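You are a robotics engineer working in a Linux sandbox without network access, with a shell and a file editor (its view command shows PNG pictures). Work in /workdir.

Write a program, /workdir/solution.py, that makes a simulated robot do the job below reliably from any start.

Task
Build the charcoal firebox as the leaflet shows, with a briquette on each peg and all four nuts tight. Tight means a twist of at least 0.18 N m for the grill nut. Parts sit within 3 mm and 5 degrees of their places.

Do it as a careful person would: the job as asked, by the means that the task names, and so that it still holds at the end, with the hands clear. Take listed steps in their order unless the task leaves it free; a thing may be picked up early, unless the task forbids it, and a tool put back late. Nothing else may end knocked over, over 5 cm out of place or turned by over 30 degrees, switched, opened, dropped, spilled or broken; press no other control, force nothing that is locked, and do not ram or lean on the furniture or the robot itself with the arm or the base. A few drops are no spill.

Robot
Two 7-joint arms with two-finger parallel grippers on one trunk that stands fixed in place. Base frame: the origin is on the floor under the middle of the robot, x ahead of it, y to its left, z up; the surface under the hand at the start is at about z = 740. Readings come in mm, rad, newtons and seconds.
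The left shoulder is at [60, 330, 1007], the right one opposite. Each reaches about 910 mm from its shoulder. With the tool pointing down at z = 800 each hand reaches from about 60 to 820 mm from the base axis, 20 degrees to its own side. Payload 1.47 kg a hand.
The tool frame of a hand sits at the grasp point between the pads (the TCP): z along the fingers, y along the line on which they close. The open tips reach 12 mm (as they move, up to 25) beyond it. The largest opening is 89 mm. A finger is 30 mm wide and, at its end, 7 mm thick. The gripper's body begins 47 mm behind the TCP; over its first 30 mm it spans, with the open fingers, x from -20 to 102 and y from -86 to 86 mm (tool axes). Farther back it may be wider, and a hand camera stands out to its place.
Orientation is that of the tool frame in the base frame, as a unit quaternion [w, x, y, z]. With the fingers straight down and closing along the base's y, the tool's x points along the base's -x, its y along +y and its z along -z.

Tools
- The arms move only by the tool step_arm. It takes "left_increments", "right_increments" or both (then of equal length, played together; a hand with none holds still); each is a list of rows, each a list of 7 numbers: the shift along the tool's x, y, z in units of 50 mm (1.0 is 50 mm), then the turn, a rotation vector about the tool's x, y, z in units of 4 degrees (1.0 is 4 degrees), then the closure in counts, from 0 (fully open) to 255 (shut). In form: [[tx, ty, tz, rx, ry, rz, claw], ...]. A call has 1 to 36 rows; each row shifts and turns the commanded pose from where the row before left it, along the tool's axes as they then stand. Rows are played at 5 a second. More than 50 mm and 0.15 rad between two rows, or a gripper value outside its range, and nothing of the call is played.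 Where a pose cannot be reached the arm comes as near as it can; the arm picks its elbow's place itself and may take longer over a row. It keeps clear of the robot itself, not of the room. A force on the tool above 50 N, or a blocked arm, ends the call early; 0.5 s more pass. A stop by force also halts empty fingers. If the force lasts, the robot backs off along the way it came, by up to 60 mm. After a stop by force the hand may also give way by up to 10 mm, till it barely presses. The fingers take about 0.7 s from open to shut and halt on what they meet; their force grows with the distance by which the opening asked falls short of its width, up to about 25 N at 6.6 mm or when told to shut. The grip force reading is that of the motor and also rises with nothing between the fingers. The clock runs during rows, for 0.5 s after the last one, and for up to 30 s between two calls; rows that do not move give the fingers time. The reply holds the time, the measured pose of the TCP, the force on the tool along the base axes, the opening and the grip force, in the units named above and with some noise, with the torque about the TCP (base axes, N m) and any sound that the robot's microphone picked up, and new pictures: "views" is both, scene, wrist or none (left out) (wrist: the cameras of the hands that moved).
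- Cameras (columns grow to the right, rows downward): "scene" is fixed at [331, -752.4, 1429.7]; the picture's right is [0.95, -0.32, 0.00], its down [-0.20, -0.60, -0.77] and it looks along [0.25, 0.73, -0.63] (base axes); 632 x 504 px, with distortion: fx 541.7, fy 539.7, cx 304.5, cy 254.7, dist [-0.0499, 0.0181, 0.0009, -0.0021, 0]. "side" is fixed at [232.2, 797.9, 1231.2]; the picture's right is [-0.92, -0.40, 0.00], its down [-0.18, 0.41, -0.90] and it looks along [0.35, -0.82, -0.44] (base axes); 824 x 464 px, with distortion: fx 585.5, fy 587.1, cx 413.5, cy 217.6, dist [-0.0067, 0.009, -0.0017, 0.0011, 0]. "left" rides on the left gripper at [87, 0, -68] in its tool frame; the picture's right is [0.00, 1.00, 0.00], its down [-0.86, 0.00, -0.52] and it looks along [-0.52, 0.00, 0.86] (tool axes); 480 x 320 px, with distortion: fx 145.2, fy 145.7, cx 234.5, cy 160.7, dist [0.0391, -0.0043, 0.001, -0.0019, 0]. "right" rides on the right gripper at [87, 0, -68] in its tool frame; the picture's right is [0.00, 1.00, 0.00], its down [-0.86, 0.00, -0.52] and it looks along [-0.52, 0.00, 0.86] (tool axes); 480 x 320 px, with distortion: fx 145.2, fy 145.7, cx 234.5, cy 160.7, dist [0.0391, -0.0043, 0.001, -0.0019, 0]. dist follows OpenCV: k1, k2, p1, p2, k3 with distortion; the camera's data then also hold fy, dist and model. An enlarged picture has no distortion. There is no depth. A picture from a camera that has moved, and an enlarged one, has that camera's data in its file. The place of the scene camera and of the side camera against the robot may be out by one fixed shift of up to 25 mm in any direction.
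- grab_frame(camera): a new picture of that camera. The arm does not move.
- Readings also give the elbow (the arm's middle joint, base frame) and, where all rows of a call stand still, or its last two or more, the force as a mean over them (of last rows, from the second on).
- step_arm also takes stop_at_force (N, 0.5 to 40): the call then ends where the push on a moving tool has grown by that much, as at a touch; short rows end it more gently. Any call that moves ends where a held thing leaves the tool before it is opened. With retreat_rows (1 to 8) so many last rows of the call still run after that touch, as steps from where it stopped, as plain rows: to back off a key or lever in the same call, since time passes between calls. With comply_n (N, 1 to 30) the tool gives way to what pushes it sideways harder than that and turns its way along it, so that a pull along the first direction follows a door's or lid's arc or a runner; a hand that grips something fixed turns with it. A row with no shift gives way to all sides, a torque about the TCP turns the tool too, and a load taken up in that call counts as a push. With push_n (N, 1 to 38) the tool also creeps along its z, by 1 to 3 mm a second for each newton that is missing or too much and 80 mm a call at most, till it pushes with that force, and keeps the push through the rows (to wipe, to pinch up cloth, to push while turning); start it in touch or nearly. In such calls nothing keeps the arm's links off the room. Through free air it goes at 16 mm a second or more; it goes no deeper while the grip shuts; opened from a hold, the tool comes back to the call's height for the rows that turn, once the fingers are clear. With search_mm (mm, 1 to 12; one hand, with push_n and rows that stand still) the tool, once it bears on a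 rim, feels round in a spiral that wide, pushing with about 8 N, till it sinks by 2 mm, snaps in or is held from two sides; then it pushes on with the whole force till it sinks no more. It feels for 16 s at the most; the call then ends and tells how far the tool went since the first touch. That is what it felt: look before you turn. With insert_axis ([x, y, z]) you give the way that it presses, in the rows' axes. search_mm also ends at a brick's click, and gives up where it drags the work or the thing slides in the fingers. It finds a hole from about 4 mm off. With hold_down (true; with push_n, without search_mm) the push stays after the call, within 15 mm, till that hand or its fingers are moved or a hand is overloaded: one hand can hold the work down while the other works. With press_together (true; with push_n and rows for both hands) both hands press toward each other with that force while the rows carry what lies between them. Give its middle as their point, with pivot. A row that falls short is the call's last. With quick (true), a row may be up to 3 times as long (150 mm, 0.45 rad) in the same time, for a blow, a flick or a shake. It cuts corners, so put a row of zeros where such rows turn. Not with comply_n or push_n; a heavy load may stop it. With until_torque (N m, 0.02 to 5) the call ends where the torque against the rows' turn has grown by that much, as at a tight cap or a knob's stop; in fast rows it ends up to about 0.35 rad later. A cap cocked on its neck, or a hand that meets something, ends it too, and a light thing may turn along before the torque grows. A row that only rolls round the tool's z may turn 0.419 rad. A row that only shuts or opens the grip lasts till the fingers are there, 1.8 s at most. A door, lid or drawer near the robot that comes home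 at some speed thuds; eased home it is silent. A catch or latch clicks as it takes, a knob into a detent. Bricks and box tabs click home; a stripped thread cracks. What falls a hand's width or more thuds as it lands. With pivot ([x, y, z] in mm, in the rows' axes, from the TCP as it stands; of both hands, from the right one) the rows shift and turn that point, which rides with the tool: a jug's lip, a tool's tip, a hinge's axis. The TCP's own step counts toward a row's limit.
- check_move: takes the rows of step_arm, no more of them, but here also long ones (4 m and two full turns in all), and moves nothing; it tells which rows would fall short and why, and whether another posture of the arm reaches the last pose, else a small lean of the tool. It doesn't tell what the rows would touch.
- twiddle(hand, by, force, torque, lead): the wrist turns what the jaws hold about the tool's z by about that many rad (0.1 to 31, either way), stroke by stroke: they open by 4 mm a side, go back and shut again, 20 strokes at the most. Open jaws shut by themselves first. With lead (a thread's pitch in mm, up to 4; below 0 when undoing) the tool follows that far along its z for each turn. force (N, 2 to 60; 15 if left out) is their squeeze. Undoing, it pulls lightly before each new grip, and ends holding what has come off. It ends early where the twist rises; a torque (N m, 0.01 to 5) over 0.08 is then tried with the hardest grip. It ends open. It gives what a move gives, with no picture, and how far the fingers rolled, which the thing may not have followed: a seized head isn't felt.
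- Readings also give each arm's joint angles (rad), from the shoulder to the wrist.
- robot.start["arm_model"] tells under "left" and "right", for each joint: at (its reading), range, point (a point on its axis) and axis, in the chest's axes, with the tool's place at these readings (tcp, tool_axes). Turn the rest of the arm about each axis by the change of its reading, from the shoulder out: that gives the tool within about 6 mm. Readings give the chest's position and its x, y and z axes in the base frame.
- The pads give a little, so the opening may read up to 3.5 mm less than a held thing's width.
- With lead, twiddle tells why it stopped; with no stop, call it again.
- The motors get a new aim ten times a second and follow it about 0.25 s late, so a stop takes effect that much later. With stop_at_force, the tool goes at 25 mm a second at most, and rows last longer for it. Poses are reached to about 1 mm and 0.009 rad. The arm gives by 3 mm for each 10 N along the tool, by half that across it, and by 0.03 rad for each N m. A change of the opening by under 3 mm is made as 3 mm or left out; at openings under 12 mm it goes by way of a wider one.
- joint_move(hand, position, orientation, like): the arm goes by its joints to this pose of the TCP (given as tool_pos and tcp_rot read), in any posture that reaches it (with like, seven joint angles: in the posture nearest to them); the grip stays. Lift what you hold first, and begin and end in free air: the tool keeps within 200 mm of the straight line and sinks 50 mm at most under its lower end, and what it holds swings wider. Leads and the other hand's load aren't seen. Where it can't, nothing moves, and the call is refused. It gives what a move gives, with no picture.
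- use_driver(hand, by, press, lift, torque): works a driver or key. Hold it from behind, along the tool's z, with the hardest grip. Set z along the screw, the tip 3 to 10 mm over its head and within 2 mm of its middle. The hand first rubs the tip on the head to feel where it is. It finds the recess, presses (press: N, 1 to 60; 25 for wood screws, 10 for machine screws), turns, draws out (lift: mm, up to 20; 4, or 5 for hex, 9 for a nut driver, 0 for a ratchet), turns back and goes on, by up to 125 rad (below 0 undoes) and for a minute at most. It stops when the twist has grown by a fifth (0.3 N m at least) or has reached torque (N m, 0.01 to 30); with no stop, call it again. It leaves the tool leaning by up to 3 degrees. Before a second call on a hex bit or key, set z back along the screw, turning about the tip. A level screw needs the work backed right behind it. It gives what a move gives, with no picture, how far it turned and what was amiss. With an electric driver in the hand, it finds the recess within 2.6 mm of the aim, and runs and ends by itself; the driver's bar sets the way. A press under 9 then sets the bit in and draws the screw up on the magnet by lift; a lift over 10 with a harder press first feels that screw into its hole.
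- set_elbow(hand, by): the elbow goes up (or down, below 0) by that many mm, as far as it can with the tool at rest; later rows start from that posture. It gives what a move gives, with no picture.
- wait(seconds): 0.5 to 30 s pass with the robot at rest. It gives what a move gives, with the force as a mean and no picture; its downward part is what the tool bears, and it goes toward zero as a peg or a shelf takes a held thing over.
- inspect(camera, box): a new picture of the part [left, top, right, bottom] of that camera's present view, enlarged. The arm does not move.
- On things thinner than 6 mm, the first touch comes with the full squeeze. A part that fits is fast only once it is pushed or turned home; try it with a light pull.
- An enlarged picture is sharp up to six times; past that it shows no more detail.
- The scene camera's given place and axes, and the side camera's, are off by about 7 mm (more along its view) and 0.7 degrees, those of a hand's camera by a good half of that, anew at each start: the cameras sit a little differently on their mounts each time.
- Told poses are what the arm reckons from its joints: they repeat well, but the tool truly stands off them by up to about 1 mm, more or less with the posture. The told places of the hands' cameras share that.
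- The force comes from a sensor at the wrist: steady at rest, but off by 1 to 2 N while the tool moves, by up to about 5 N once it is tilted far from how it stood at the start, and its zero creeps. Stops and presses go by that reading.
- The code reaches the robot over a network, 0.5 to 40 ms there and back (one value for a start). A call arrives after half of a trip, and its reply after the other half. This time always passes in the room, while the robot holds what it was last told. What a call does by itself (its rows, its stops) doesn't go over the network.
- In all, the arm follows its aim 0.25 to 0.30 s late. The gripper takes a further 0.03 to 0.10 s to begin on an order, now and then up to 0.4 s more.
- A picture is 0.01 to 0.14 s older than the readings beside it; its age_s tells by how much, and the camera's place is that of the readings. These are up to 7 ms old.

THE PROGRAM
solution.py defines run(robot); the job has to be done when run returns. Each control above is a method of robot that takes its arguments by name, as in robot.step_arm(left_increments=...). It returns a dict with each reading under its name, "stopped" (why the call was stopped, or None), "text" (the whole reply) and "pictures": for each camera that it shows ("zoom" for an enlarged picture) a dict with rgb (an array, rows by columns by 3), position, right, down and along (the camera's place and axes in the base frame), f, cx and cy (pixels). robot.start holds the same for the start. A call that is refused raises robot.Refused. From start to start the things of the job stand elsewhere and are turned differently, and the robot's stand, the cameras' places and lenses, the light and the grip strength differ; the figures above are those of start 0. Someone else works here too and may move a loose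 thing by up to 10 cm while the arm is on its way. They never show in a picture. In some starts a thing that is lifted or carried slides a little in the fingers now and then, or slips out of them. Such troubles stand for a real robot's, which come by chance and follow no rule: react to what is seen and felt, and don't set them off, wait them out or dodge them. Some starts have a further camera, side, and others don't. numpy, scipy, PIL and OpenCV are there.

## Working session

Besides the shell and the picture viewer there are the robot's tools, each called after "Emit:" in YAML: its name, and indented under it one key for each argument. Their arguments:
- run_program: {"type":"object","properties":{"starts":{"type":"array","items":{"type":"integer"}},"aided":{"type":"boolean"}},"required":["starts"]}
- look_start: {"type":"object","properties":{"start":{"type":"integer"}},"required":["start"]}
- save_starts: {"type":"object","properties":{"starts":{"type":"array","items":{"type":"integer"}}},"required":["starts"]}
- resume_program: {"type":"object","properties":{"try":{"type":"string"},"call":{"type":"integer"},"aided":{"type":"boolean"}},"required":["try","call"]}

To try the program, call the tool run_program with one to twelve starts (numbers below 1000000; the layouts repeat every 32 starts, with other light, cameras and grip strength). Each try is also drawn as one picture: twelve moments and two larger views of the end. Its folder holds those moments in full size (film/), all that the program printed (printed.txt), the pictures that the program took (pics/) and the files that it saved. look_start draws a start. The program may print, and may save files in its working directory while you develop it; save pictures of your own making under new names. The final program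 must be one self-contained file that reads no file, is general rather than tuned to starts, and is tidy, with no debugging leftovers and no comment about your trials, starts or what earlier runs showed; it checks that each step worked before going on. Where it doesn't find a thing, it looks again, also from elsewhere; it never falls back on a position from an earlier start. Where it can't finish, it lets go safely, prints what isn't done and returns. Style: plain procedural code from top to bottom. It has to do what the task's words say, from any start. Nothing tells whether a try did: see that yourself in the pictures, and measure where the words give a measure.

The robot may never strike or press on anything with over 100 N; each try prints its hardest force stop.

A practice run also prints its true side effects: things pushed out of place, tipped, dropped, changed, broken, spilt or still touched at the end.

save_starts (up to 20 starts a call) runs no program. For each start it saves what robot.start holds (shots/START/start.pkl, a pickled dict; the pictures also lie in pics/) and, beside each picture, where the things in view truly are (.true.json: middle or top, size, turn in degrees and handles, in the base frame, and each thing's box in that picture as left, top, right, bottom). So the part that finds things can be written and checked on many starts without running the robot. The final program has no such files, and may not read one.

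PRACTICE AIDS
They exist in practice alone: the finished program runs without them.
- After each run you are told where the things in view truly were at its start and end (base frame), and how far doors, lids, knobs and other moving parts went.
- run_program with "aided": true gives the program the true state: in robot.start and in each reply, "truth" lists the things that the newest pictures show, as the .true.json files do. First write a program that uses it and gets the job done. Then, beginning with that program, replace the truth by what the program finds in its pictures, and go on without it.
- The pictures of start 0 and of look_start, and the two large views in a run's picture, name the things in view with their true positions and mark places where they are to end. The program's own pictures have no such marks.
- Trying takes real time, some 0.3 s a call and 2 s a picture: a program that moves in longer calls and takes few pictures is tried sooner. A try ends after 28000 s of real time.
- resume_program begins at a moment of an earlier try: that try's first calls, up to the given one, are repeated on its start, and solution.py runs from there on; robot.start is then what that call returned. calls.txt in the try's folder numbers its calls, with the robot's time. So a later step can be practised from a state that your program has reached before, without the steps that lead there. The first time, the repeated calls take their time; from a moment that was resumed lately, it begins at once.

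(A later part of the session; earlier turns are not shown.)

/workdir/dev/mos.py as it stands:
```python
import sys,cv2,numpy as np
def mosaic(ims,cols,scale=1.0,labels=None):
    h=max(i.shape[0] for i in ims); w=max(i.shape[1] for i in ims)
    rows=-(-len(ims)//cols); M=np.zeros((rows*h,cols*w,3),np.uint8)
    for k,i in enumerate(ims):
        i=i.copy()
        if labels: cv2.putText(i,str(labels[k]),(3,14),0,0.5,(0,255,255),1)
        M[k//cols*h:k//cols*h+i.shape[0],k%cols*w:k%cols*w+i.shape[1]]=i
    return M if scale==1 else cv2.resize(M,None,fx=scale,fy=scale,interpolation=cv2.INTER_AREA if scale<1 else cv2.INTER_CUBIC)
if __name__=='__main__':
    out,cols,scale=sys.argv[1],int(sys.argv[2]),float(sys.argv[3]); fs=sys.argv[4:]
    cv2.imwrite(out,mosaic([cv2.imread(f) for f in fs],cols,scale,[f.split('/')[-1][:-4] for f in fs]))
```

View /workdir/pics/a.png

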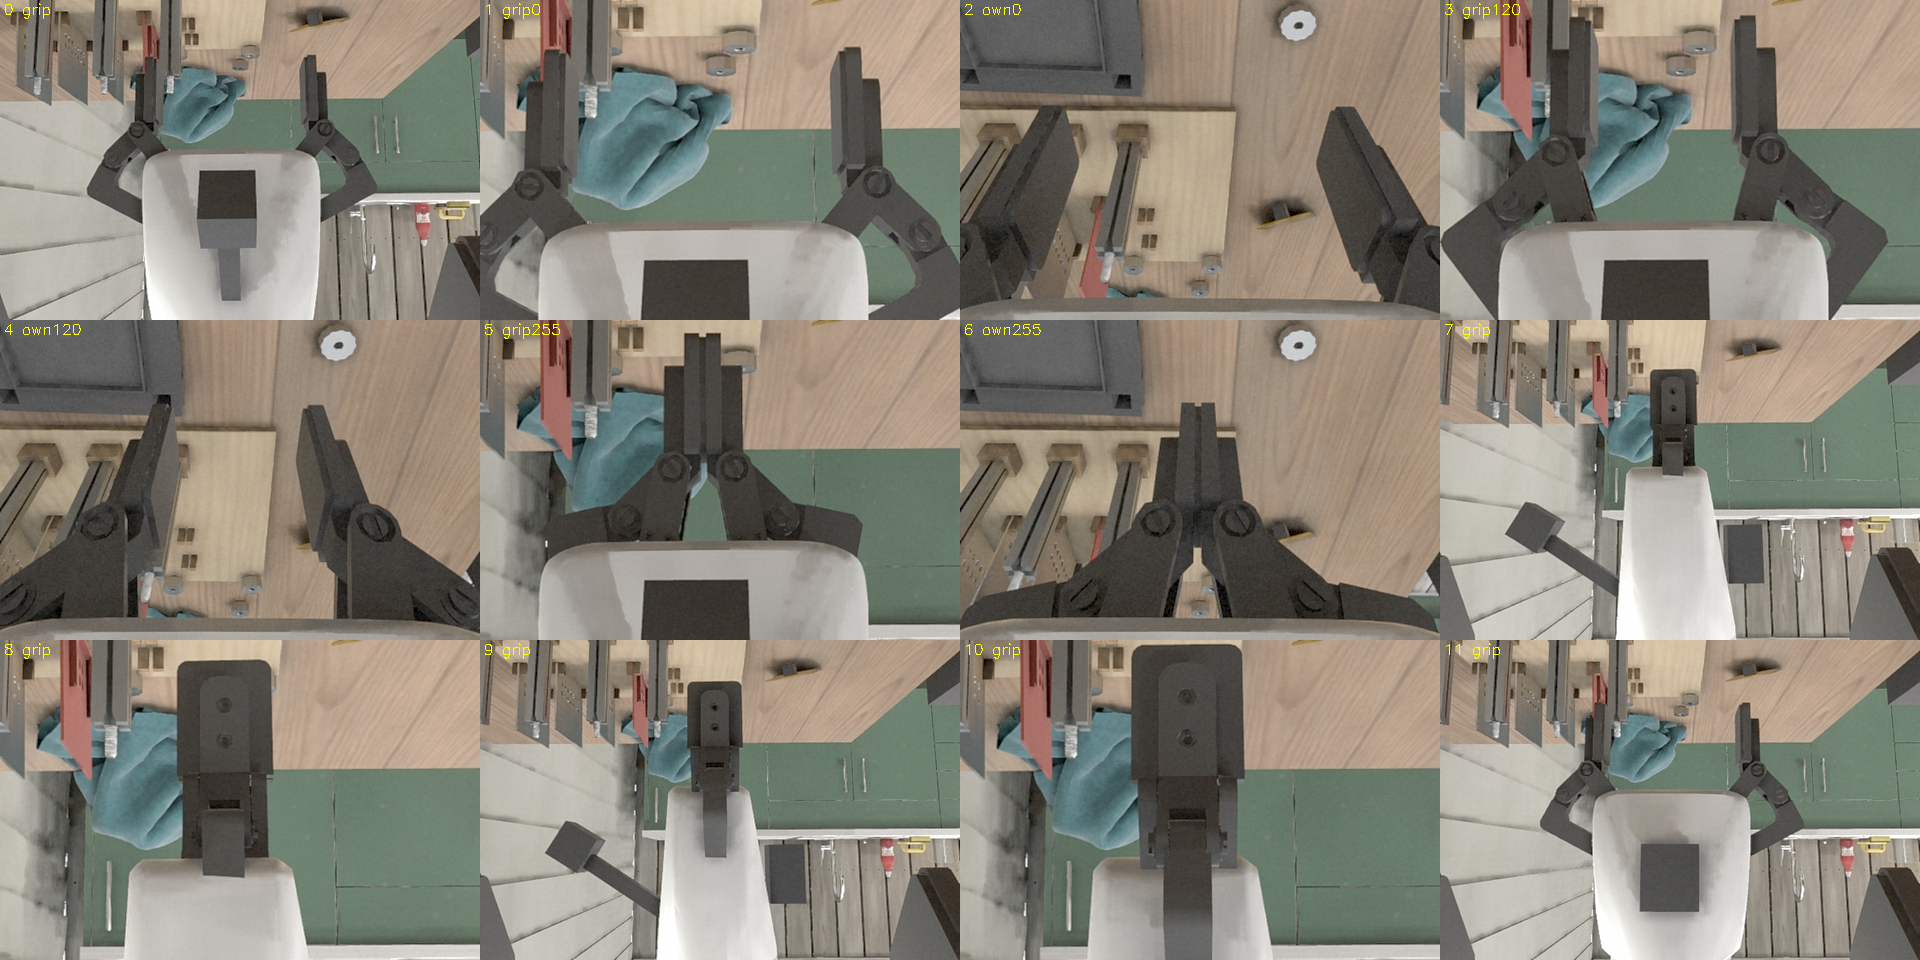

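```bash
cd /workdir; mkdir -p src; cat > src/10_geometry.py <<'E'
# ---------------------------------------------------------------- geometry

UP = np.array([0.0, 0.0, 1.0])


def vec(*v):
    return np.array(v, float)


def unit(v):
    return v / np.linalg.norm(v, axis=-1, keepdims=True)


def turn(rotvec):
    return Rotation.from_rotvec(rotvec).as_matrix()


def rotvec(R):
    return Rotation.from_matrix(R).as_rotvec()


def rot_x(deg):
    return turn(vec(math.radians(deg), 0, 0))


def rot_y(deg):
    return turn(vec(0, math.radians(deg), 0))


def rot_z(deg):
    return turn(vec(0, 0, math.radians(deg)))


def frame(p=(0, 0, 0), R=None):
    """A pose as a 4 x 4 matrix."""
    T = np.eye(4)
    T[:3, 3] = p
    if R is not None:
        T[:3, :3] = R
    return T


def inverse(T):
    return frame(-T[:3, :3].T @ T[:3, 3], T[:3, :3].T)


def apply(T, points):
    return np.asarray(points, float) @ T[:3, :3].T + T[:3, 3]


def shifted(T, by):
    return frame(T[:3, 3] + by, T[:3, :3])


def heading(v):
    return math.degrees(math.atan2(v[1], v[0]))


def wrap(deg, period=360.0):
    return (deg + period / 2) % period - period / 2


def angle_between(a, b):
    return math.degrees(math.atan2(np.linalg.norm(np.cross(a, b)), a @ b))


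def swing(a, b):
    """The shortest rotation vector that takes direction a to direction b."""
    axis = np.cross(a, b)
    size = np.linalg.norm(axis)
    return axis / size * math.atan2(size, a @ b) if size > 1e-9 else np.zeros(3)


def gap(A, B):
    """The distance (mm) and the angle (degrees) between two poses."""
    return (np.linalg.norm(A[:3, 3] - B[:3, 3]),
            math.degrees(np.linalg.norm(rotvec(A[:3, :3].T @ B[:3, :3]))))


E
cat > src/20_shapes.py <<'E'
# ---------------------------------------------------------------- shapes
# A shape is a list of edges (ends, the normals of the two faces that meet there, and whether it
# shows only as an outline) and a list of convex solids (planes and corners) that hide edges.

def rect(x0, x1, y0, y1):
    return vec([x0, y0], [x1, y0], [x1, y1], [x0, y1])


def square(half, x=0.0, y=0.0):
    return rect(x - half, x + half, y - half, y + half)


def polygon(radius, sides=16, x=0.0, y=0.0, phase=0.0):
    a = np.radians(phase + np.arange(sides) * 360 / sides)
    return np.c_[x + radius * np.cos(a), y + radius * np.sin(a)]


def loop(outline, z, normal=UP):
    """A closed line on a flat face, such as the mouth of a hole."""
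    points = np.c_[outline, np.full(len(outline), z)]
    return [(a, b, normal, normal, False) for a, b in zip(points, np.roll(points, -1, 0))], []


def prism(outline, z0, z1, edges="tsb", solid=True):
    """An upright convex prism; edges names those to look for: top, sides, bottom."""
    n = len(outline)
    low, high = np.c_[outline, np.full(n, z0)], np.c_[outline, np.full(n, z1)]
    out = unit(np.cross(np.roll(low, -1, 0) - low, UP))
    lines = []
    for i in range(n):
        if "t" in edges:
            lines.append((high[i], high[(i + 1) % n], UP, out[i], False))
        if "b" in edges:
            lines.append((low[i], low[(i + 1) % n], -UP, out[i], False))
        if "s" in edges:
            lines.append((low[i], high[i], out[i - 1], out[i], n > 8))
    planes = np.r_[np.c_[out, -np.sum(out * low, 1)], [[0, 0, 1, -z1], [0, 0, -1, z0]]]
    return lines, [(planes, np.r_[low, high])] if solid else []


def placed(shape, T):
    R = T[:3, :3]
    lines = [(apply(T, a), apply(T, b), R @ m, R @ n, smooth) for a, b, m, n, smooth in shape[0]]
    return lines, placed_solids(shape[1], T)


def placed_solids(solids, T):
    back = inverse(T)
    return [(planes @ back, apply(T, corners)) for planes, corners in solids]


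def joined(*shapes):
    return [e for s in shapes for e in s[0]], [b for s in shapes for b in s[1]]


def fourfold(*shapes):
    return joined(*[placed(joined(*shapes), frame(R=rot_z(a))) for a in (0, 90, 180, 270)])


def model(*shapes, spacing=2.5):
    """Points along a shape's edges, ready to be matched against pictures."""
    lines, solids = joined(*shapes)
    rows = []
    for a, b, m, n, smooth in lines:
        count = max(1, round(np.linalg.norm(b - a) / spacing))
        rows += [np.r_[a + (b - a) * (i + 0.5) / count, unit(b - a), m, n, smooth] for i in range(count)]
    rows = np.array(rows)
    return {"points": rows[:, :3], "along": rows[:, 3:6], "face1": rows[:, 6:9], "face2": rows[:, 9:12],
            "smooth": rows[:, 12] > 0, "solids": solids}


def hidden(points, eye, solids):
    """Which points lie behind one of the solids, seen from the eye."""
    covered = np.zeros(len(points), bool)
    for planes, _ in solids:
        start = points @ planes[:, :3].T + planes[:, 3] + 0.15
        slope = planes[:, :3] @ eye + planes[:, 3] + 0.15 - start
        cross = -start / np.where(np.abs(slope) < 1e-9, 1e-9, slope)
        enter = np.where(slope < -1e-9, cross, 0).max(1).clip(0)
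        leave = np.where(slope < -1e-9, 1, cross).min(1).clip(None, 1)
        covered |= enter < leave
    return covered


E
cat > dev/fw.py <<'E'
import sys,math,pickle,glob,json,time
import numpy as np, cv2
from scipy.spatial.transform import Rotation
sys.path.insert(0,'/workdir/dev')
from mos import mosaic
np.set_printoptions(precision=2,suppress=True,linewidth=170)
for f in ('10_geometry','20_shapes'): exec(open(f'/workdir/src/{f}.py').read())
def prep(p):
    p['told']=frame(p['position'],Rotation.from_matrix(np.c_[p['right'],p['down'],p['along']]).as_matrix())
    p['soft']=cv2.GaussianBlur(np.sqrt(p['rgb'].astype(np.float32)/255),(0,0),0.8)
    return p
def delta(x): return frame(x[:3],turn(np.radians(x[3:6])))
def proj(p,C,P):
    c=apply(inverse(C),P); return c[...,:2]/c[...,2:]*p['f']+[p['cx'],p['cy']]
def visible(m,T,p,C,others=()):
    eye=apply(inverse(T),C[:3,3]); v=unit(eye-m['points'])
    f1=np.sum(m['face1']*v,1)>0; f2=np.sum(m['face2']*v,1)>0
    ok=np.where(m['smooth'],f1^f2,f1|f2)
    uv=proj(p,C,apply(T,m['points'])); h,w=p['rgb'].shape[:2]
    ok&=(uv[:,0]>3)&(uv[:,0]<w-4)&(uv[:,1]>3)&(uv[:,1]<h-4)
    i=np.flatnonzero(ok); i=i[~hidden(m['points'][i],eye,m['solids'])]
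    return i
def profile(p,uv,n,d):
    t=n[:,::-1]*[1,-1]; s=0
    for k in (-2,0,2):
        q=(uv[:,None]+k*t[:,None]+d[None,:,None]*n[:,None]).astype(np.float32)
        a=cv2.remap(p['soft'],q[...,0]+n[:,None,0].astype(np.float32)*.7,q[...,1]+n[:,None,1].astype(np.float32)*.7,cv2.INTER_LINEAR,borderMode=cv2.BORDER_REPLICATE)
        b=cv2.remap(p['soft'],q[...,0]-n[:,None,0].astype(np.float32)*.7,q[...,1]-n[:,None,1].astype(np.float32)*.7,cv2.INTER_LINEAR,borderMode=cv2.BORDER_REPLICATE)
        s=s+(a-b)/3
    return np.linalg.norm(s,axis=2)
def match(p,uv,n,sig):
    d=np.linspace(-2.5*sig,2.5*sig,max(15,int(5*sig)|1))
    g=profile(p,uv,n,d)
    pk=np.zeros_like(g); pk[:,1:-1]=(g[:,1:-1]>=g[:,:-2])&(g[:,1:-1]>g[:,2:])
    s=pk*g/(g+0.03)*(g>0.008)*np.exp(-.5*(d/sig)**2)
    j=s.argmax(1).clip(1,len(d)-2); r=np.arange(len(j))
    a,b,c=g[r,j-1],g[r,j],g[r,j+1]
    off=(0.5*(a-c)/np.minimum(a-2*b+c,-1e-9)).clip(-1,1)
    return d[j]+off*(d[1]-d[0]),s[r,j]
def general_fit(fn,x,free,sigs=(8,5,3,2,1.5,1.2,1,1),prior=None,verbose=True):
    """fn(x) -> list of (model,T,pic,C); x dict of floats; the sample count must not depend on x"""
    x=dict(x); x0=dict(x)
    for sig in sigs:
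        items=fn(x); obs=[]
        for m,T,p,C in items:
            i=visible(m,T,p,C)
            if len(i)==0: obs.append(None); continue
            uv=proj(p,C,apply(T,m['points'][i])); t=unit(proj(p,C,apply(T,m['points'][i]+.1*m['along'][i]))-uv); n=t[:,::-1]*[-1,1]
            d,w=match(p,uv,n,sig); obs.append((i,uv,n,d,w))
        def res(items): return np.concatenate([np.sum((proj(p,C,apply(T,m['points'][o[0]]))-o[1])*o[2],1)-o[3] for (m,T,p,C),o in zip(items,obs) if o])
        r=res(items); w=np.concatenate([o[4] for o in obs if o])
        J=np.array([(res(fn({**x,k:x[k]+.01}))-r)/.01 for k in free]).T
        lam=np.array([1/(prior or {}).get(k,30.)**2 for k in free]); dx0=np.array([x[k]-x0[k] for k in free]); dx=np.zeros(len(free))
        for it in range(6):
            e=r+J@dx; W=w/(1+(e/(0.5*sig))**2)
            H=J.T@(J*W[:,None])+np.diag(lam); dx=dx-np.linalg.solve(H,J.T@(W*e)+lam*(dx0+dx))
        for k,v in zip(free,dx): x[k]+=v
    if verbose:
        sd=np.sqrt(np.diag(np.linalg.inv(H)))
        print('rms px %.2f n %d w %.2f'%(np.sqrt(np.sum(W*e*e)/W.sum()),len(e),w.mean()),' '.join('%s=%.2f%s'%(k,x[k],'' if s<.3 else '(%.1f)'%s) for k,s in zip(free,sd)))
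    return x
def draw(items,out='/workdir/pics/a.png',cols=3,scale=1.3):
    ims={}
    for m,T,p,C in items:
        im=ims.setdefault(id(p),cv2.resize((255*(p['rgb'][...,::-1]/255.)**.6).astype(np.uint8),None,fx=scale,fy=scale,interpolation=cv2.INTER_CUBIC))
        for u in proj(p,C,apply(T,m['points'][visible(m,T,p,C)])):
            cv2.circle(im,tuple(np.round(((u+.5)*scale-.5)*16).astype(int)),12,(0,0,255) if p['rgb'][...,0].mean()<1.6*p['rgb'][...,1].mean() else (0,255,0),-1,cv2.LINE_AA,4)
    cv2.imwrite(out,mosaic(list(ims.values()),cols))
def fixed_model(*shapes,counts=[],spacing=2.5):
    """like model, but keeps the sample counts given in counts (filled at first use)"""
    lines,solids=joined(*shapes); rows=[]
    if not counts: counts+= [max(1,round(np.linalg.norm(l[1]-l[0])/spacing)) for l in lines]
    for (a,b,m,n,s),c in zip(lines,counts):
        t=(np.arange(c)[:,None]+.5)/c
        rows.append(np.c_[a+(b-a)*t,np.tile(np.r_[unit(b-a),m,n,s],(c,1))])
    rows=np.concatenate(rows)
    return {"points": rows[:, :3], "along": rows[:, 3:6], "face1": rows[:, 6:9], "face2": rows[:, 9:12],"smooth": rows[:, 12] > 0, "solids": solids}
def six(x,n): return np.array([x[n+k] for k in 'xyzabc'])
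def keys(n,s='xyzabc'): return [n+k for k in s]
def init(n,v=(0,)*6): return dict(zip(keys(n),map(float,v)))
def P(x,n):
    v=six(x,n); return frame(v[:3],turn(np.radians([v[3],v[4],0]))@rot_z(v[5]))
def backp(p,C,uv,z):
    d=C[:3,:3]@vec((uv[0]-p['cx'])/p['f'],(uv[1]-p['cy'])/p['f'],1); return C[:3,3]+d*(z-C[2,3])/d[2]
E
cat > dev/g1.py <<'E'
from fw import *
sh=[prep(p) for p in pickle.load(open('geo0.pkl','rb'))]
cn=[]
x={**init('H',(638,14,740,0,0,-2)),**init('left'),**init('right'),'top':26,'half':75,'so':58,'sw':8,'ri':46,'ro':49,'rz':30,'bot':14}
def fn(x,idx=(0,1,2,3,4,5,6,7,26,27,28,29,30)):
    m=fixed_model(prism(square(x['half']),x['bot'],x['top'],'t'),fourfold(loop(square(x['sw'],x['so'],x['so']),x['top'])),counts=cn)
    return [(m,P(x,'H'),sh[i],sh[i]['told']@delta(six(x,sh[i]['hand']))) for i in idx]
pr={k:5 for k in keys('left','xyz')+keys('right','xyz')}; pr.update({k:.5 for k in keys('left','abc')+keys('right','abc')})
x=general_fit(fn,x,keys('H','xyc')+keys('left')+keys('right'),(20,15,10,8,6),pr)
x=general_fit(fn,x,keys('H','xyc')+keys('left')+keys('right')+['top','so','sw'],prior=pr)
x=general_fit(fn,x,keys('H','xyc')+keys('left')+keys('right')+['top','so','sw','half'],prior=pr)
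pickle.dump(x,open('cal0.pkl','wb'))
draw(fn(x,(0,2,5,6,7,28)))
# each picture alone
for i in (0,1,2,3,4,7,26,27,28,29,30): general_fit(lambda x:fn(x,(i,)),x,keys('H','xyzc'),(3,2,1,1))
E
cd dev; python3 g1.py
```

```text
rms px 1.42 n 3501 w 0.64 Hx=637.79 Hy=13.65 Hc=-2.22 leftx=-1.61 lefty=-5.15 leftz=-7.48 lefta=-0.45 leftb=0.27 leftc=-0.03 rightx=3.27(0.6) righty=-2.70(0.5) rightz=6.04 righta=-0.42 rightb=-0.08 rightc=0.55
rms px 0.33 n 3499 w 0.59 Hx=637.72 Hy=13.83 Hc=-1.98 leftx=-0.14 lefty=-4.50 leftz=-8.96 lefta=-0.30 leftb=-0.07 leftc=-0.13 rightx=3.50(0.7) righty=-0.94(0.6) rightz=5.72 righta=-0.08 rightb=-0.03 rightc=0.25 top=25.66 so=60.22 sw=6.96
rms px 0.32 n 3498 w 0.59 Hx=637.70 Hy=13.81 Hc=-1.98 leftx=-0.01 lefty=-4.77 leftz=-8.66 lefta=-0.33 leftb=-0.09 leftc=-0.14 rightx=3.71(0.7) righty=-0.70(0.6) rightz=6.19(0.3) righta=0.00 rightb=-0.07 rightc=0.22 top=25.55 so=60.15 sw=6.95 half=74.90
rms px 0.21 n 336 w 0.62 Hx=637.54 Hy=13.89 Hz=739.91 Hc=-1.97
rms px 0.23 n 307 w 0.64 Hx=637.71 Hy=14.12 Hz=739.71 Hc=-1.99
rms px 0.21 n 307 w 0.64 Hx=637.60 Hy=13.99 Hz=739.97 Hc=-2.00
rms px 0.22 n 336 w 0.63 Hx=637.84 Hy=14.48 Hz=740.01 Hc=-2.00
rms px 0.22 n 336 w 0.64 Hx=637.50 Hy=13.86 Hz=739.89 Hc=-2.05
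rms px 0.21 n 293 w 0.72 Hx=637.63 Hy=13.90 Hz=739.99 Hc=-1.96
rms px 0.21 n 282 w 0.66 Hx=637.37 Hy=13.45 Hz=740.62 Hc=-1.60
rms px 0.20 n 277 w 0.66 Hx=637.53 Hy=13.40 Hz=740.22 Hc=-1.83
rms px 0.17 n 286 w 0.68 Hx=637.99 Hy=12.97 Hz=740.13 Hc=-1.83
rms px 0.20 n 307 w 0.69 Hx=637.72 Hy=13.60 Hz=739.94 Hc=-2.01
rms px 0.22 n 274 w 0.67 Hx=637.88 Hy=13.01 Hz=739.85 Hc=-1.86
```

View /workdir/pics/a.png

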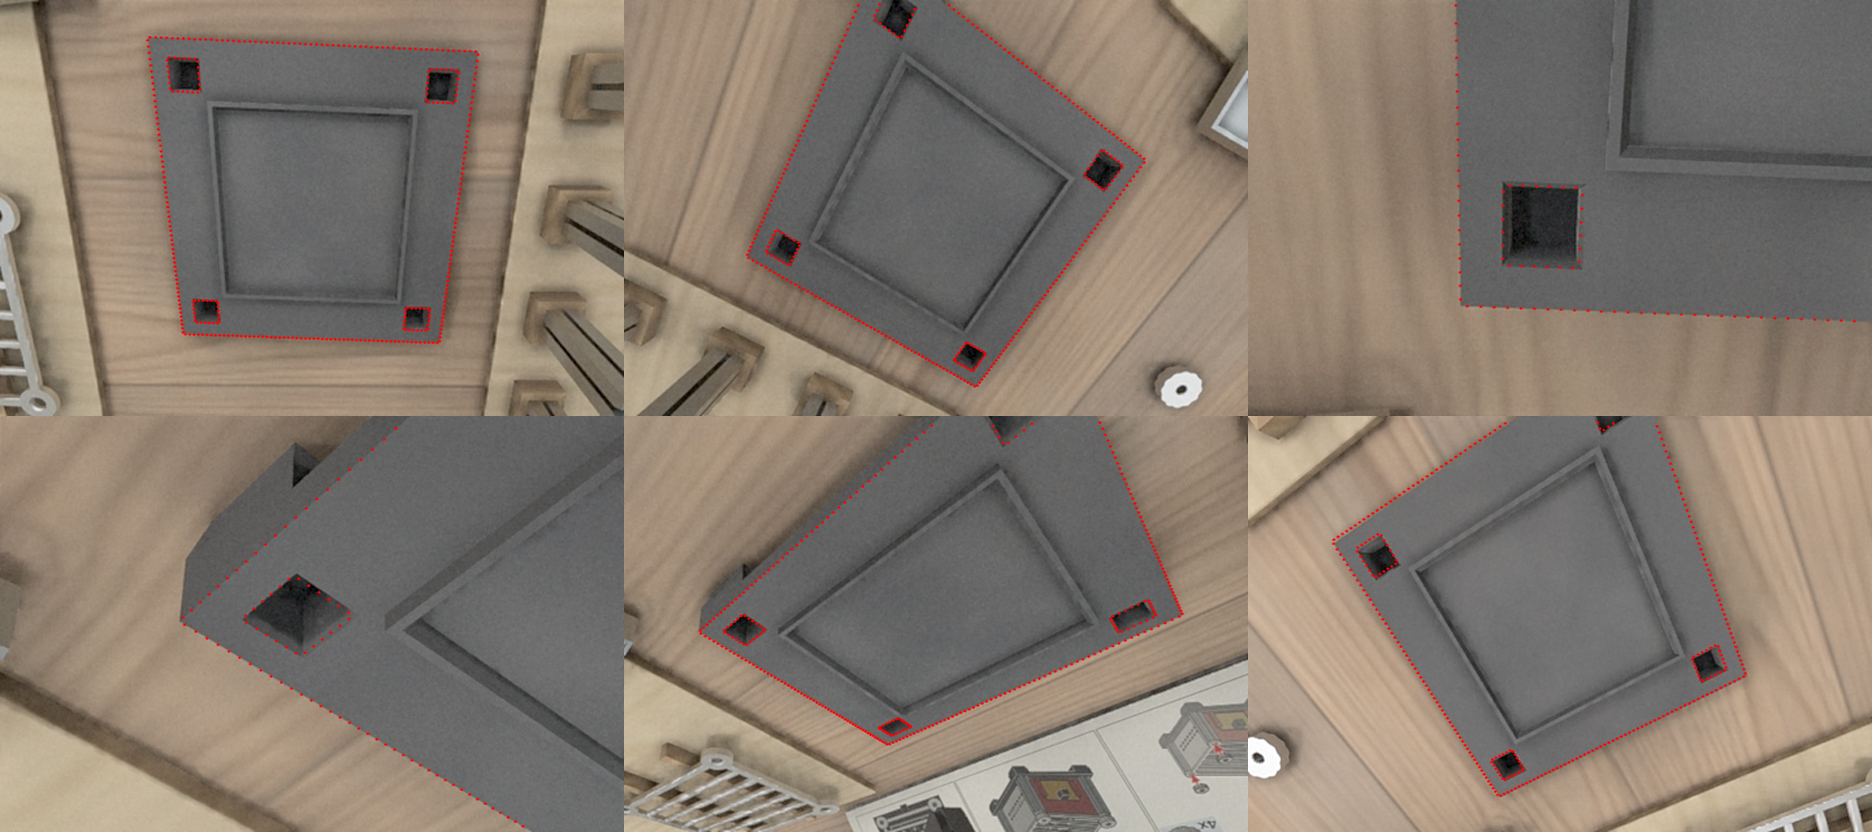

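```bash
cd /workdir/dev; cat > g2.py <<'E'
from fw import *
sh=[prep(p) for p in pickle.load(open('geo0.pkl','rb'))]
cal=pickle.load(open('cal0.pkl','rb'))
C=[p['told']@delta(six(cal,p['hand'])) for p in sh]
out=[]
def do(name,shape,x,free,idx,first=None,sigs=(12,8,6,4,3),show=None,spacing=1.5):
    cn=[]
    def fn(x,idx=idx):
        m=fixed_model(*shape(x),counts=cn,spacing=spacing); return [(m,P(x,'o'),sh[i],C[i]) for i in idx]
    if first: x=general_fit(fn,x,first,sigs,verbose=False)
    print(name,end=' '); x=general_fit(fn,x,free,(5,4,3,2,1.5,1,1))
    out.extend(fn(x,show or idx)); return x
# hearth rim
do('rim',lambda x:[loop(square(x['ro']),30),loop(square(x['ri']),30)],{**init('o',(637.7,13.8,740,0,0,-2)),'ro':49,'ri':47},['ro','ri'],(5,6,7),show=(6,))
do('post',lambda x:[fourfold(prism(rect(x['g'],x['h'],x['g'],x['h']),14,x['t'],'t'),prism(rect(1.5,x['h'],1.5,x['h']),14,x['t']-3,'s')),prism(polygon(x['r']),x['t'],x['s'],'s'),loop(polygon(x['r2']),x['s'])],
   {**init('o',(580,155,750,0,0,0)),'g':3,'h':9,'t':104,'s':120,'r':2.9,'r2':2},keys('o','xyc')+['g','h','t','s','r','r2'],(8,9,10,11),keys('o','xyc')+['t'],show=(8,11))
do('nut',lambda x:[prism(polygon(x['r'],24),0,x['t']),loop(polygon(x['ri']),x['t'])],{**init('o',(*backp(sh[24],C[24],(223,92),752)[:2],740,0,0,0)),'r':12.5,'t':12,'ri':3.5},keys('o','xy')+['r','t','ri'],(24,25),keys('o','xy'))
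do('pan',lambda x:[prism(square(x['h']),0,x['t'],solid=True),loop(square(x['i']),x['t'])],{**init('o',(501,-136,748,0,0,-84)),'h':45,'i':43,'t':16},keys('o','xyzc')+['h','i','t'],(31,32),keys('o','xyc'),show=(32,))
do('grate',lambda x:[prism(square(45),x['b'],x['t']),fourfold(prism(polygon(x['r'],16,x['p'],x['p']),x['t'],x['e'],'s'),loop(polygon(x['r2'],12,x['p'],x['p']),37),loop(polygon(x['r3'],12,x['h1'],0),x['t']),loop(polygon(x['r3'],12,x['h2'],0),x['t'])),loop(polygon(x['r4']),x['t'])],
  {**init('o',(539,-289,748,0,0,-94)),'b':5,'t':9,'p':24,'r':4,'e':34,'r2':2.5,'r3':4,'r4':5,'h1':16,'h2':32},keys('o','xyc')+['b','t','p','r','r2','r3','r4','h1','h2'],(33,34),keys('o','xyc')+['t','p'])
do('briq',lambda x:[prism(polygon(x['r'],6,phase=90),0,40),loop(polygon(x['i'],6,phase=90),40)],{**init('o',(483,-385,748,0,0,53)),'r':19,'i':6},keys('o','xyzc')+['r','i'],(35,36),keys('o','xyc'))
a=backp(sh[37],C[37],(105,219),764);b=backp(sh[37],C[37],(317,232),764);print(a,b,np.linalg.norm(a-b))
d=unit(b-a); c=(a+b)/2+60*vec(d[1],-d[0],0)
do('grill',lambda x:[fourfold(prism(polygon(x['r'],16,60,60),-x['th'],0),loop(polygon(x['i'],16,60,60),0),prism(rect(60-x['w'],60+x['w'],-48,48),-x['th'],0,'t'))]+[placed(prism(polygon(x['br'],12,k*x['sp'],0),-55,55,'s'),frame((0,0,x['bz']),rot_x(90))) for k in range(-2,3)],
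  {**init('o',(*c[:2],764,0,0,heading(d))),'r':11,'i':4.5,'th':5,'w':3,'br':2.5,'sp':19,'bz':-2.5},keys('o','xyzc')+['r','i','th','w','br','sp','bz'],(37,38,39),keys('o','xyzc'))
def slide(x):
    c=x['c']; o=vec([-32+c,0],[32-c,0],[32,c],[32,50],[-32,50],[-32,c])
    return [placed(prism(o,-1,1),frame(R=rot_x(90))),prism(rect(-x['k'],x['k'],-17,-1),x['k0'],x['k1'])]
T=frame((417,290,744),rot_z(28)@rot_x(65))
print(T@vec(0,8,-25,1),T@vec(0,8,25,1))
p0=(T@vec(0,8,-25,1))[:3]; rv=np.degrees(rotvec(rot_z(28)@rot_x(65)@rot_z(-28)))
do('slide',slide,{**init('o',(*p0,rv[0],rv[1],28)),'c':2.5,'k':7,'k0':34,'k1':48},keys('o')+['c','k','k0','k1'],(20,21,22,23),keys('o'),show=(22,23))
draw(out,cols=4,scale=1)
E
python3 g2.py
```

```text
rim rms px 0.47 n 747 w 0.50 ro=49.61 ri=47.33
post rms px 0.44 n 1830 w 0.50 ox=579.86 oy=155.52 oc=-0.85 g=3.35 h=9.05 t=102.72 s=118.79 r=2.98 r2=2.08
nut rms px 0.42 n 196 w 0.42 ox=445.51 oy=30.34 r=12.95 t=11.87 ri=3.61
pan rms px 0.37 n 1008 w 0.61 ox=501.10 oy=-136.71 oz=748.02 oc=-84.40 h=44.62 i=42.59 t=16.69
grate rms px 0.26 n 1162 w 0.65 ox=539.05 oy=-288.90 oc=-93.95 b=6.57 t=10.45 p=24.97 r=3.96 r2=2.28 r3=3.82 r4=4.82 h1=15.99 h2=29.94
briq rms px 0.36 n 351 w 0.48 ox=483.01 oy=-385.05 oz=747.27 oc=53.47 r=18.70 i=5.66
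[ 761.53 -162.36  764.  ] [ 641.88 -154.4   764.  ] 119.90993538727211
grill rms px 0.39 n 2422 w 0.31 ox=705.71 oy=-98.27 oz=763.44 oc=176.07 r=11.24 i=3.96 th=4.40 w=2.79 br=2.38 sp=18.77 bz=-2.02
[404.78 312.99 740.69   1.  ] [426.05 272.98 761.82   1.  ]
slide rms px 0.37 n 894 w 0.63 ox=404.73 oy=313.57 oz=740.34 oa=57.60 ob=30.24 oc=27.75 c=2.23 k=6.46 k0=28.78(1.5) k1=46.79
```

View /workdir/pics/a.png

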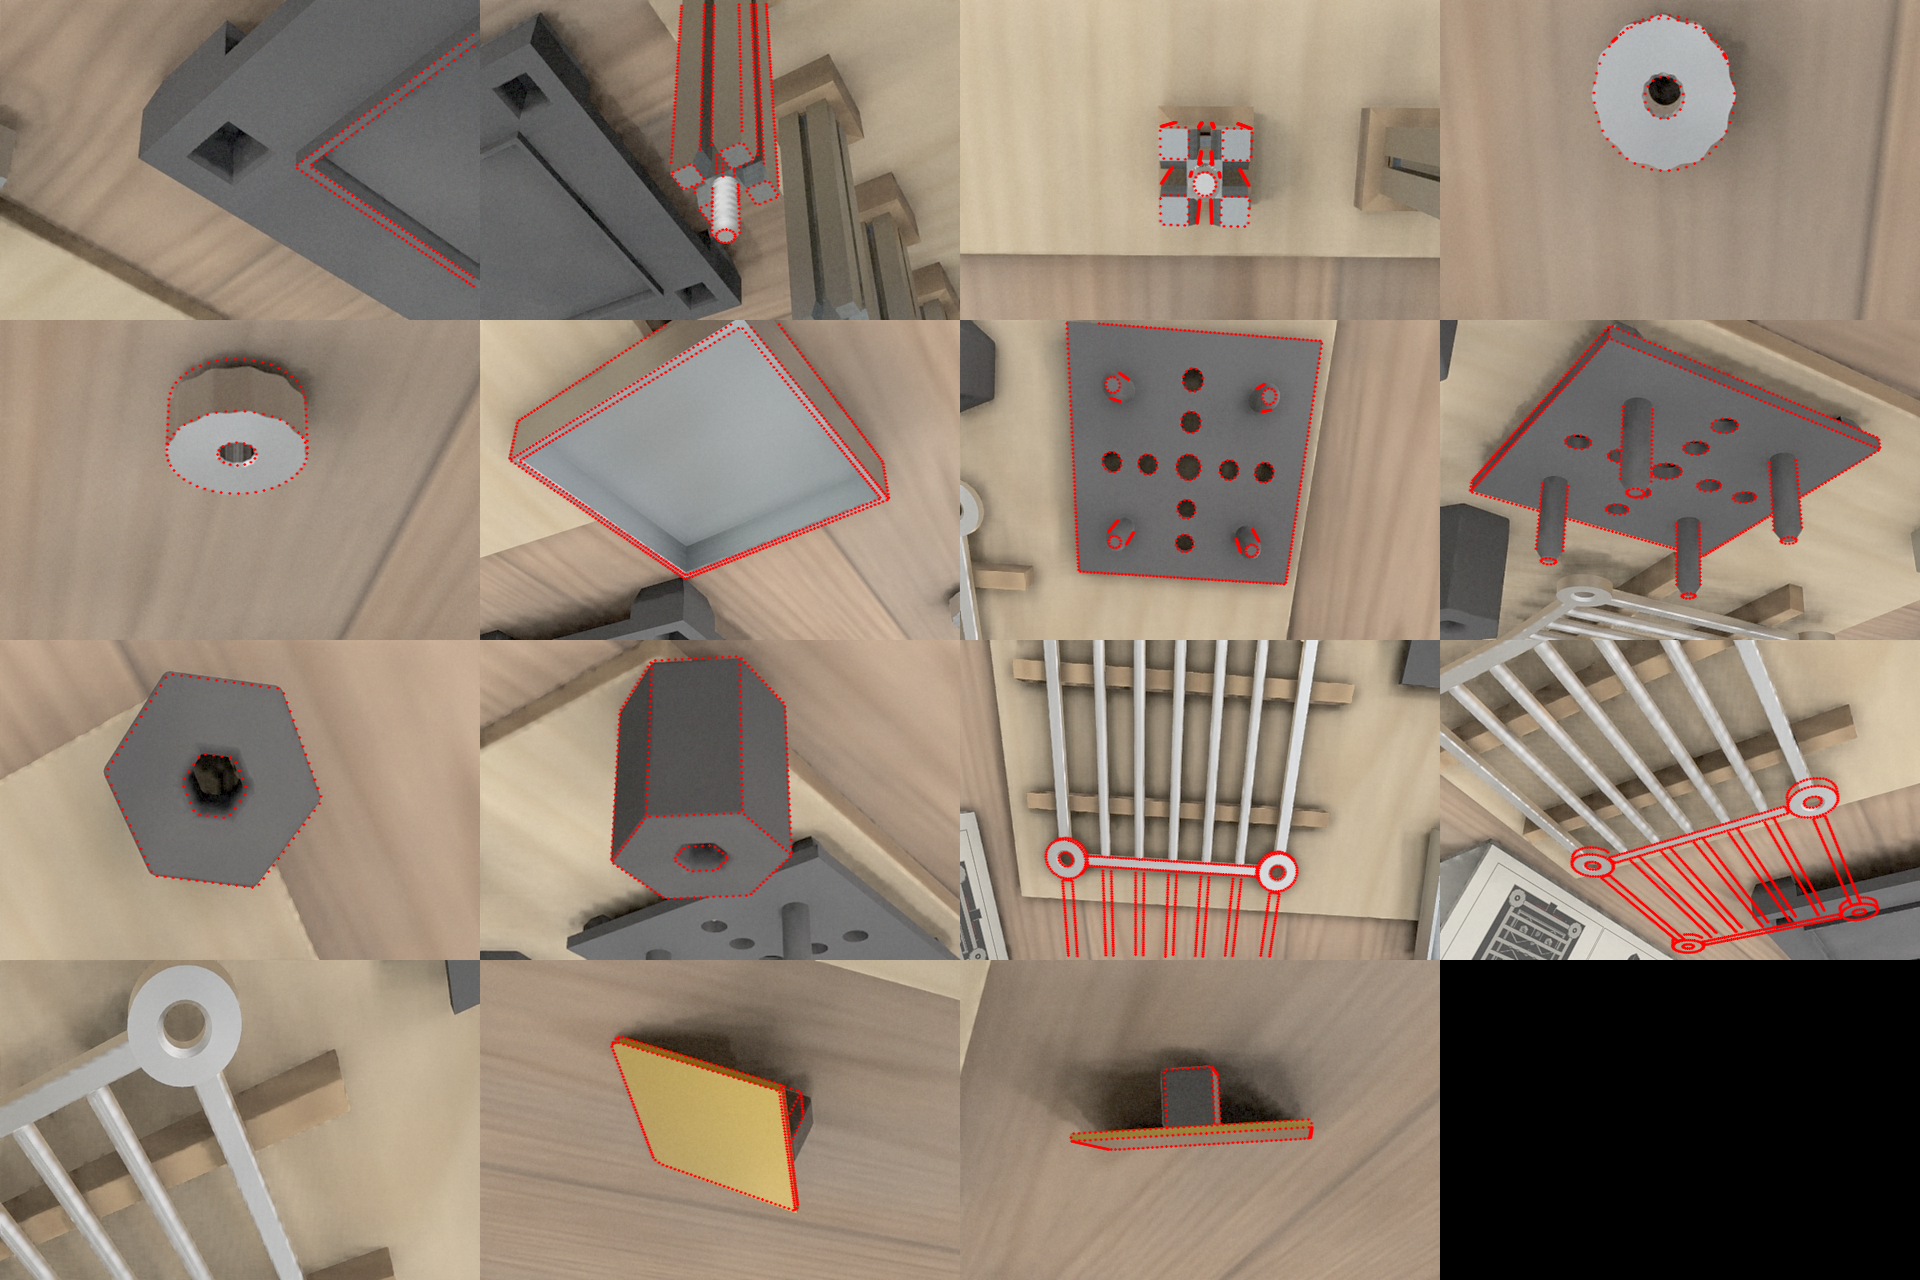

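```bash
cd /workdir/dev; sed -n '1,12p' g2.py > g3.py; cat >> g3.py <<'E'
a=backp(sh[37],C[37],(105,219),764);b=backp(sh[37],C[37],(317,232),764)
d=unit(b-a); c=(a+b)/2-60*vec(d[1],-d[0],0)
do('grill',lambda x:[fourfold(prism(polygon(x['r'],16,60,60),-x['th'],0),loop(polygon(x['i'],16,60,60),0),prism(rect(60-x['w'],60+x['w'],-48,48),-x['th'],0,'t'))]+[placed(prism(polygon(x['br'],12,k*x['sp'],0),-55,55,'s'),frame((0,0,x['bz']),rot_x(90))) for k in range(-2,3)],
  {**init('o',(*c[:2],764,0,0,heading(d))),'r':11,'i':4.5,'th':5,'w':3,'br':2.5,'sp':19,'bz':-2.5},keys('o','xyzc')+['r','i','th','w','br','sp','bz'],(37,38,39),keys('o','xyzc'),show=(38,39))
def slide(x):
    c=x['c']; o=vec([-32+c,0],[32-c,0],[32,c],[32,50],[-32,50],[-32,c])
    return [placed(prism(o,-x['t'],x['t']),frame(R=rot_x(90))),prism(rect(-x['k'],x['k'],-17,-1),x['k0'],x['k1'])]
do('slide',slide,{**init('o',(404.73,313.57,740.34,57.6,30.2,27.75)),'c':2.2,'k':7,'k0':35,'k1':49,'t':1},keys('o')+['c','k','k1','t'],(20,21,22,23),show=(22,23))
def front(x):
    r=[placed(prism(rect(-55.5,55.5,0,88),-1,1),frame(R=rot_x(90)))]
    for s in (-1,1):
        r.append(prism(rect(*sorted((s*x['ri'],s*x['ro'])),-6,-x['li']),0.0,x['rh'],'ts'))
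        r.append(prism(rect(*sorted((s*x['wi'],s*x['ro'])),-x['li'],-1),0.0,x['rh'],'t'))
    for i in (-1.5,-.5,.5,1.5):
        for z in (x['h0'],x['h1']): r.append(placed(loop(polygon(x['hr'],12,i*x['hs'],z),1),frame(R=rot_x(90))))
    return r
xf=do('front',front,{**init('o',(617,305,748,0,2,-90)),'ri':27,'ro':35,'li':4,'wi':33,'rh':44,'h0':18,'h1':30,'hr':4,'hs':12},keys('o')+['ri','ro','li','wi','rh','h0','h1','hr','hs'],(13,14,16,18,19),keys('o','xyzbc'),show=(13,14,16))
for u in ((98,63),(118,63),(124,63),(145,63),(98,86),(113,224),(113,242),(136,224),(140,224),(160,224)): print(u,backp(sh[16],C[16],u,760))
def rack(x): return [prism(rect(*sorted((s*x['a'],s*x['b'])),*sorted((t*x['i'],t*x['o']))),0,x['h']) for s in(-1,1) for t in (-1,1)]
do('rack',rack,{**init('o',(567,305,748,0,0,-90)),'a':20,'b':28,'i':1.5,'o':9,'h':14},keys('o','xyc')+['a','b','i','o','h'],(13,15,16,17),keys('o','xyc')+['h'],show=(15,17))
do('prack',rack,{**init('o',(617,305,748,0,0,-90)),'a':44,'b':52,'i':1.5,'o':9,'h':14},keys('o','xyc')+['a','b','i','o','h'],(13,14,16,18),keys('o','xyc')+['h','a','b'],show=(18,))
do('holder',lambda x:[prism(square(x['a']),0,x['h'])],{**init('o',(580,155,748,0,0,0)),'a':13,'h':14},keys('o','xyc')+['a','h'],(9,11),keys('o','xyc')+['h'],show=(9,))
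draw(out,cols=4,scale=1)
E
python3 g3.py
```

```text
grill rms px 0.29 n 2877 w 0.73 ox=697.55 oy=-218.17 oz=763.48 oc=176.23 r=11.24 i=3.95 th=4.34 w=2.90 br=2.64 sp=18.98 bz=-1.62
slide rms px 0.35 n 965 w 0.62 ox=404.73 oy=313.55 oz=740.36 oa=57.57 ob=30.35 oc=27.78 c=2.06 k=7.03 k1=49.85 t=1.06
front rms px 0.39 n 2315 w 0.53 ox=622.56 oy=306.53 oz=747.27 oa=0.30 ob=-0.58 oc=-90.00 ri=27.74 ro=35.68 li=5.10 wi=35.00 rh=45.05 h0=15.17 h1=31.60 hr=4.13 hs=11.91
(98, 63) [568.21 336.06 760.  ]
(118, 63) [575.35 336.06 760.  ]
(124, 63) [577.49 336.06 760.  ]
(145, 63) [584.98 336.06 760.  ]
(98, 86) [567.34 328.97 760.  ]
(113, 224) [567.51 280.73 760.  ]
(113, 242) [566.73 273.6  760.  ]
(136, 224) [576.83 280.75 760.  ]
(140, 224) [578.45 280.76 760.  ]
(160, 224) [586.55 280.78 760.  ]
rack rms px 0.38 n 624 w 0.20 ox=566.56 oy=303.37 oc=-90.05 a=19.43 b=28.53 i=1.12 o=8.50 h=15.46
prack rms px 0.31 n 672 w 0.40 ox=616.62 oy=305.26 oc=-90.07 a=46.63 b=53.64 i=1.38 o=8.68 h=13.08
holder rms px 0.23 n 197 w 0.43 ox=578.49 oy=157.21 oc=0.07 a=12.74 h=15.72
```

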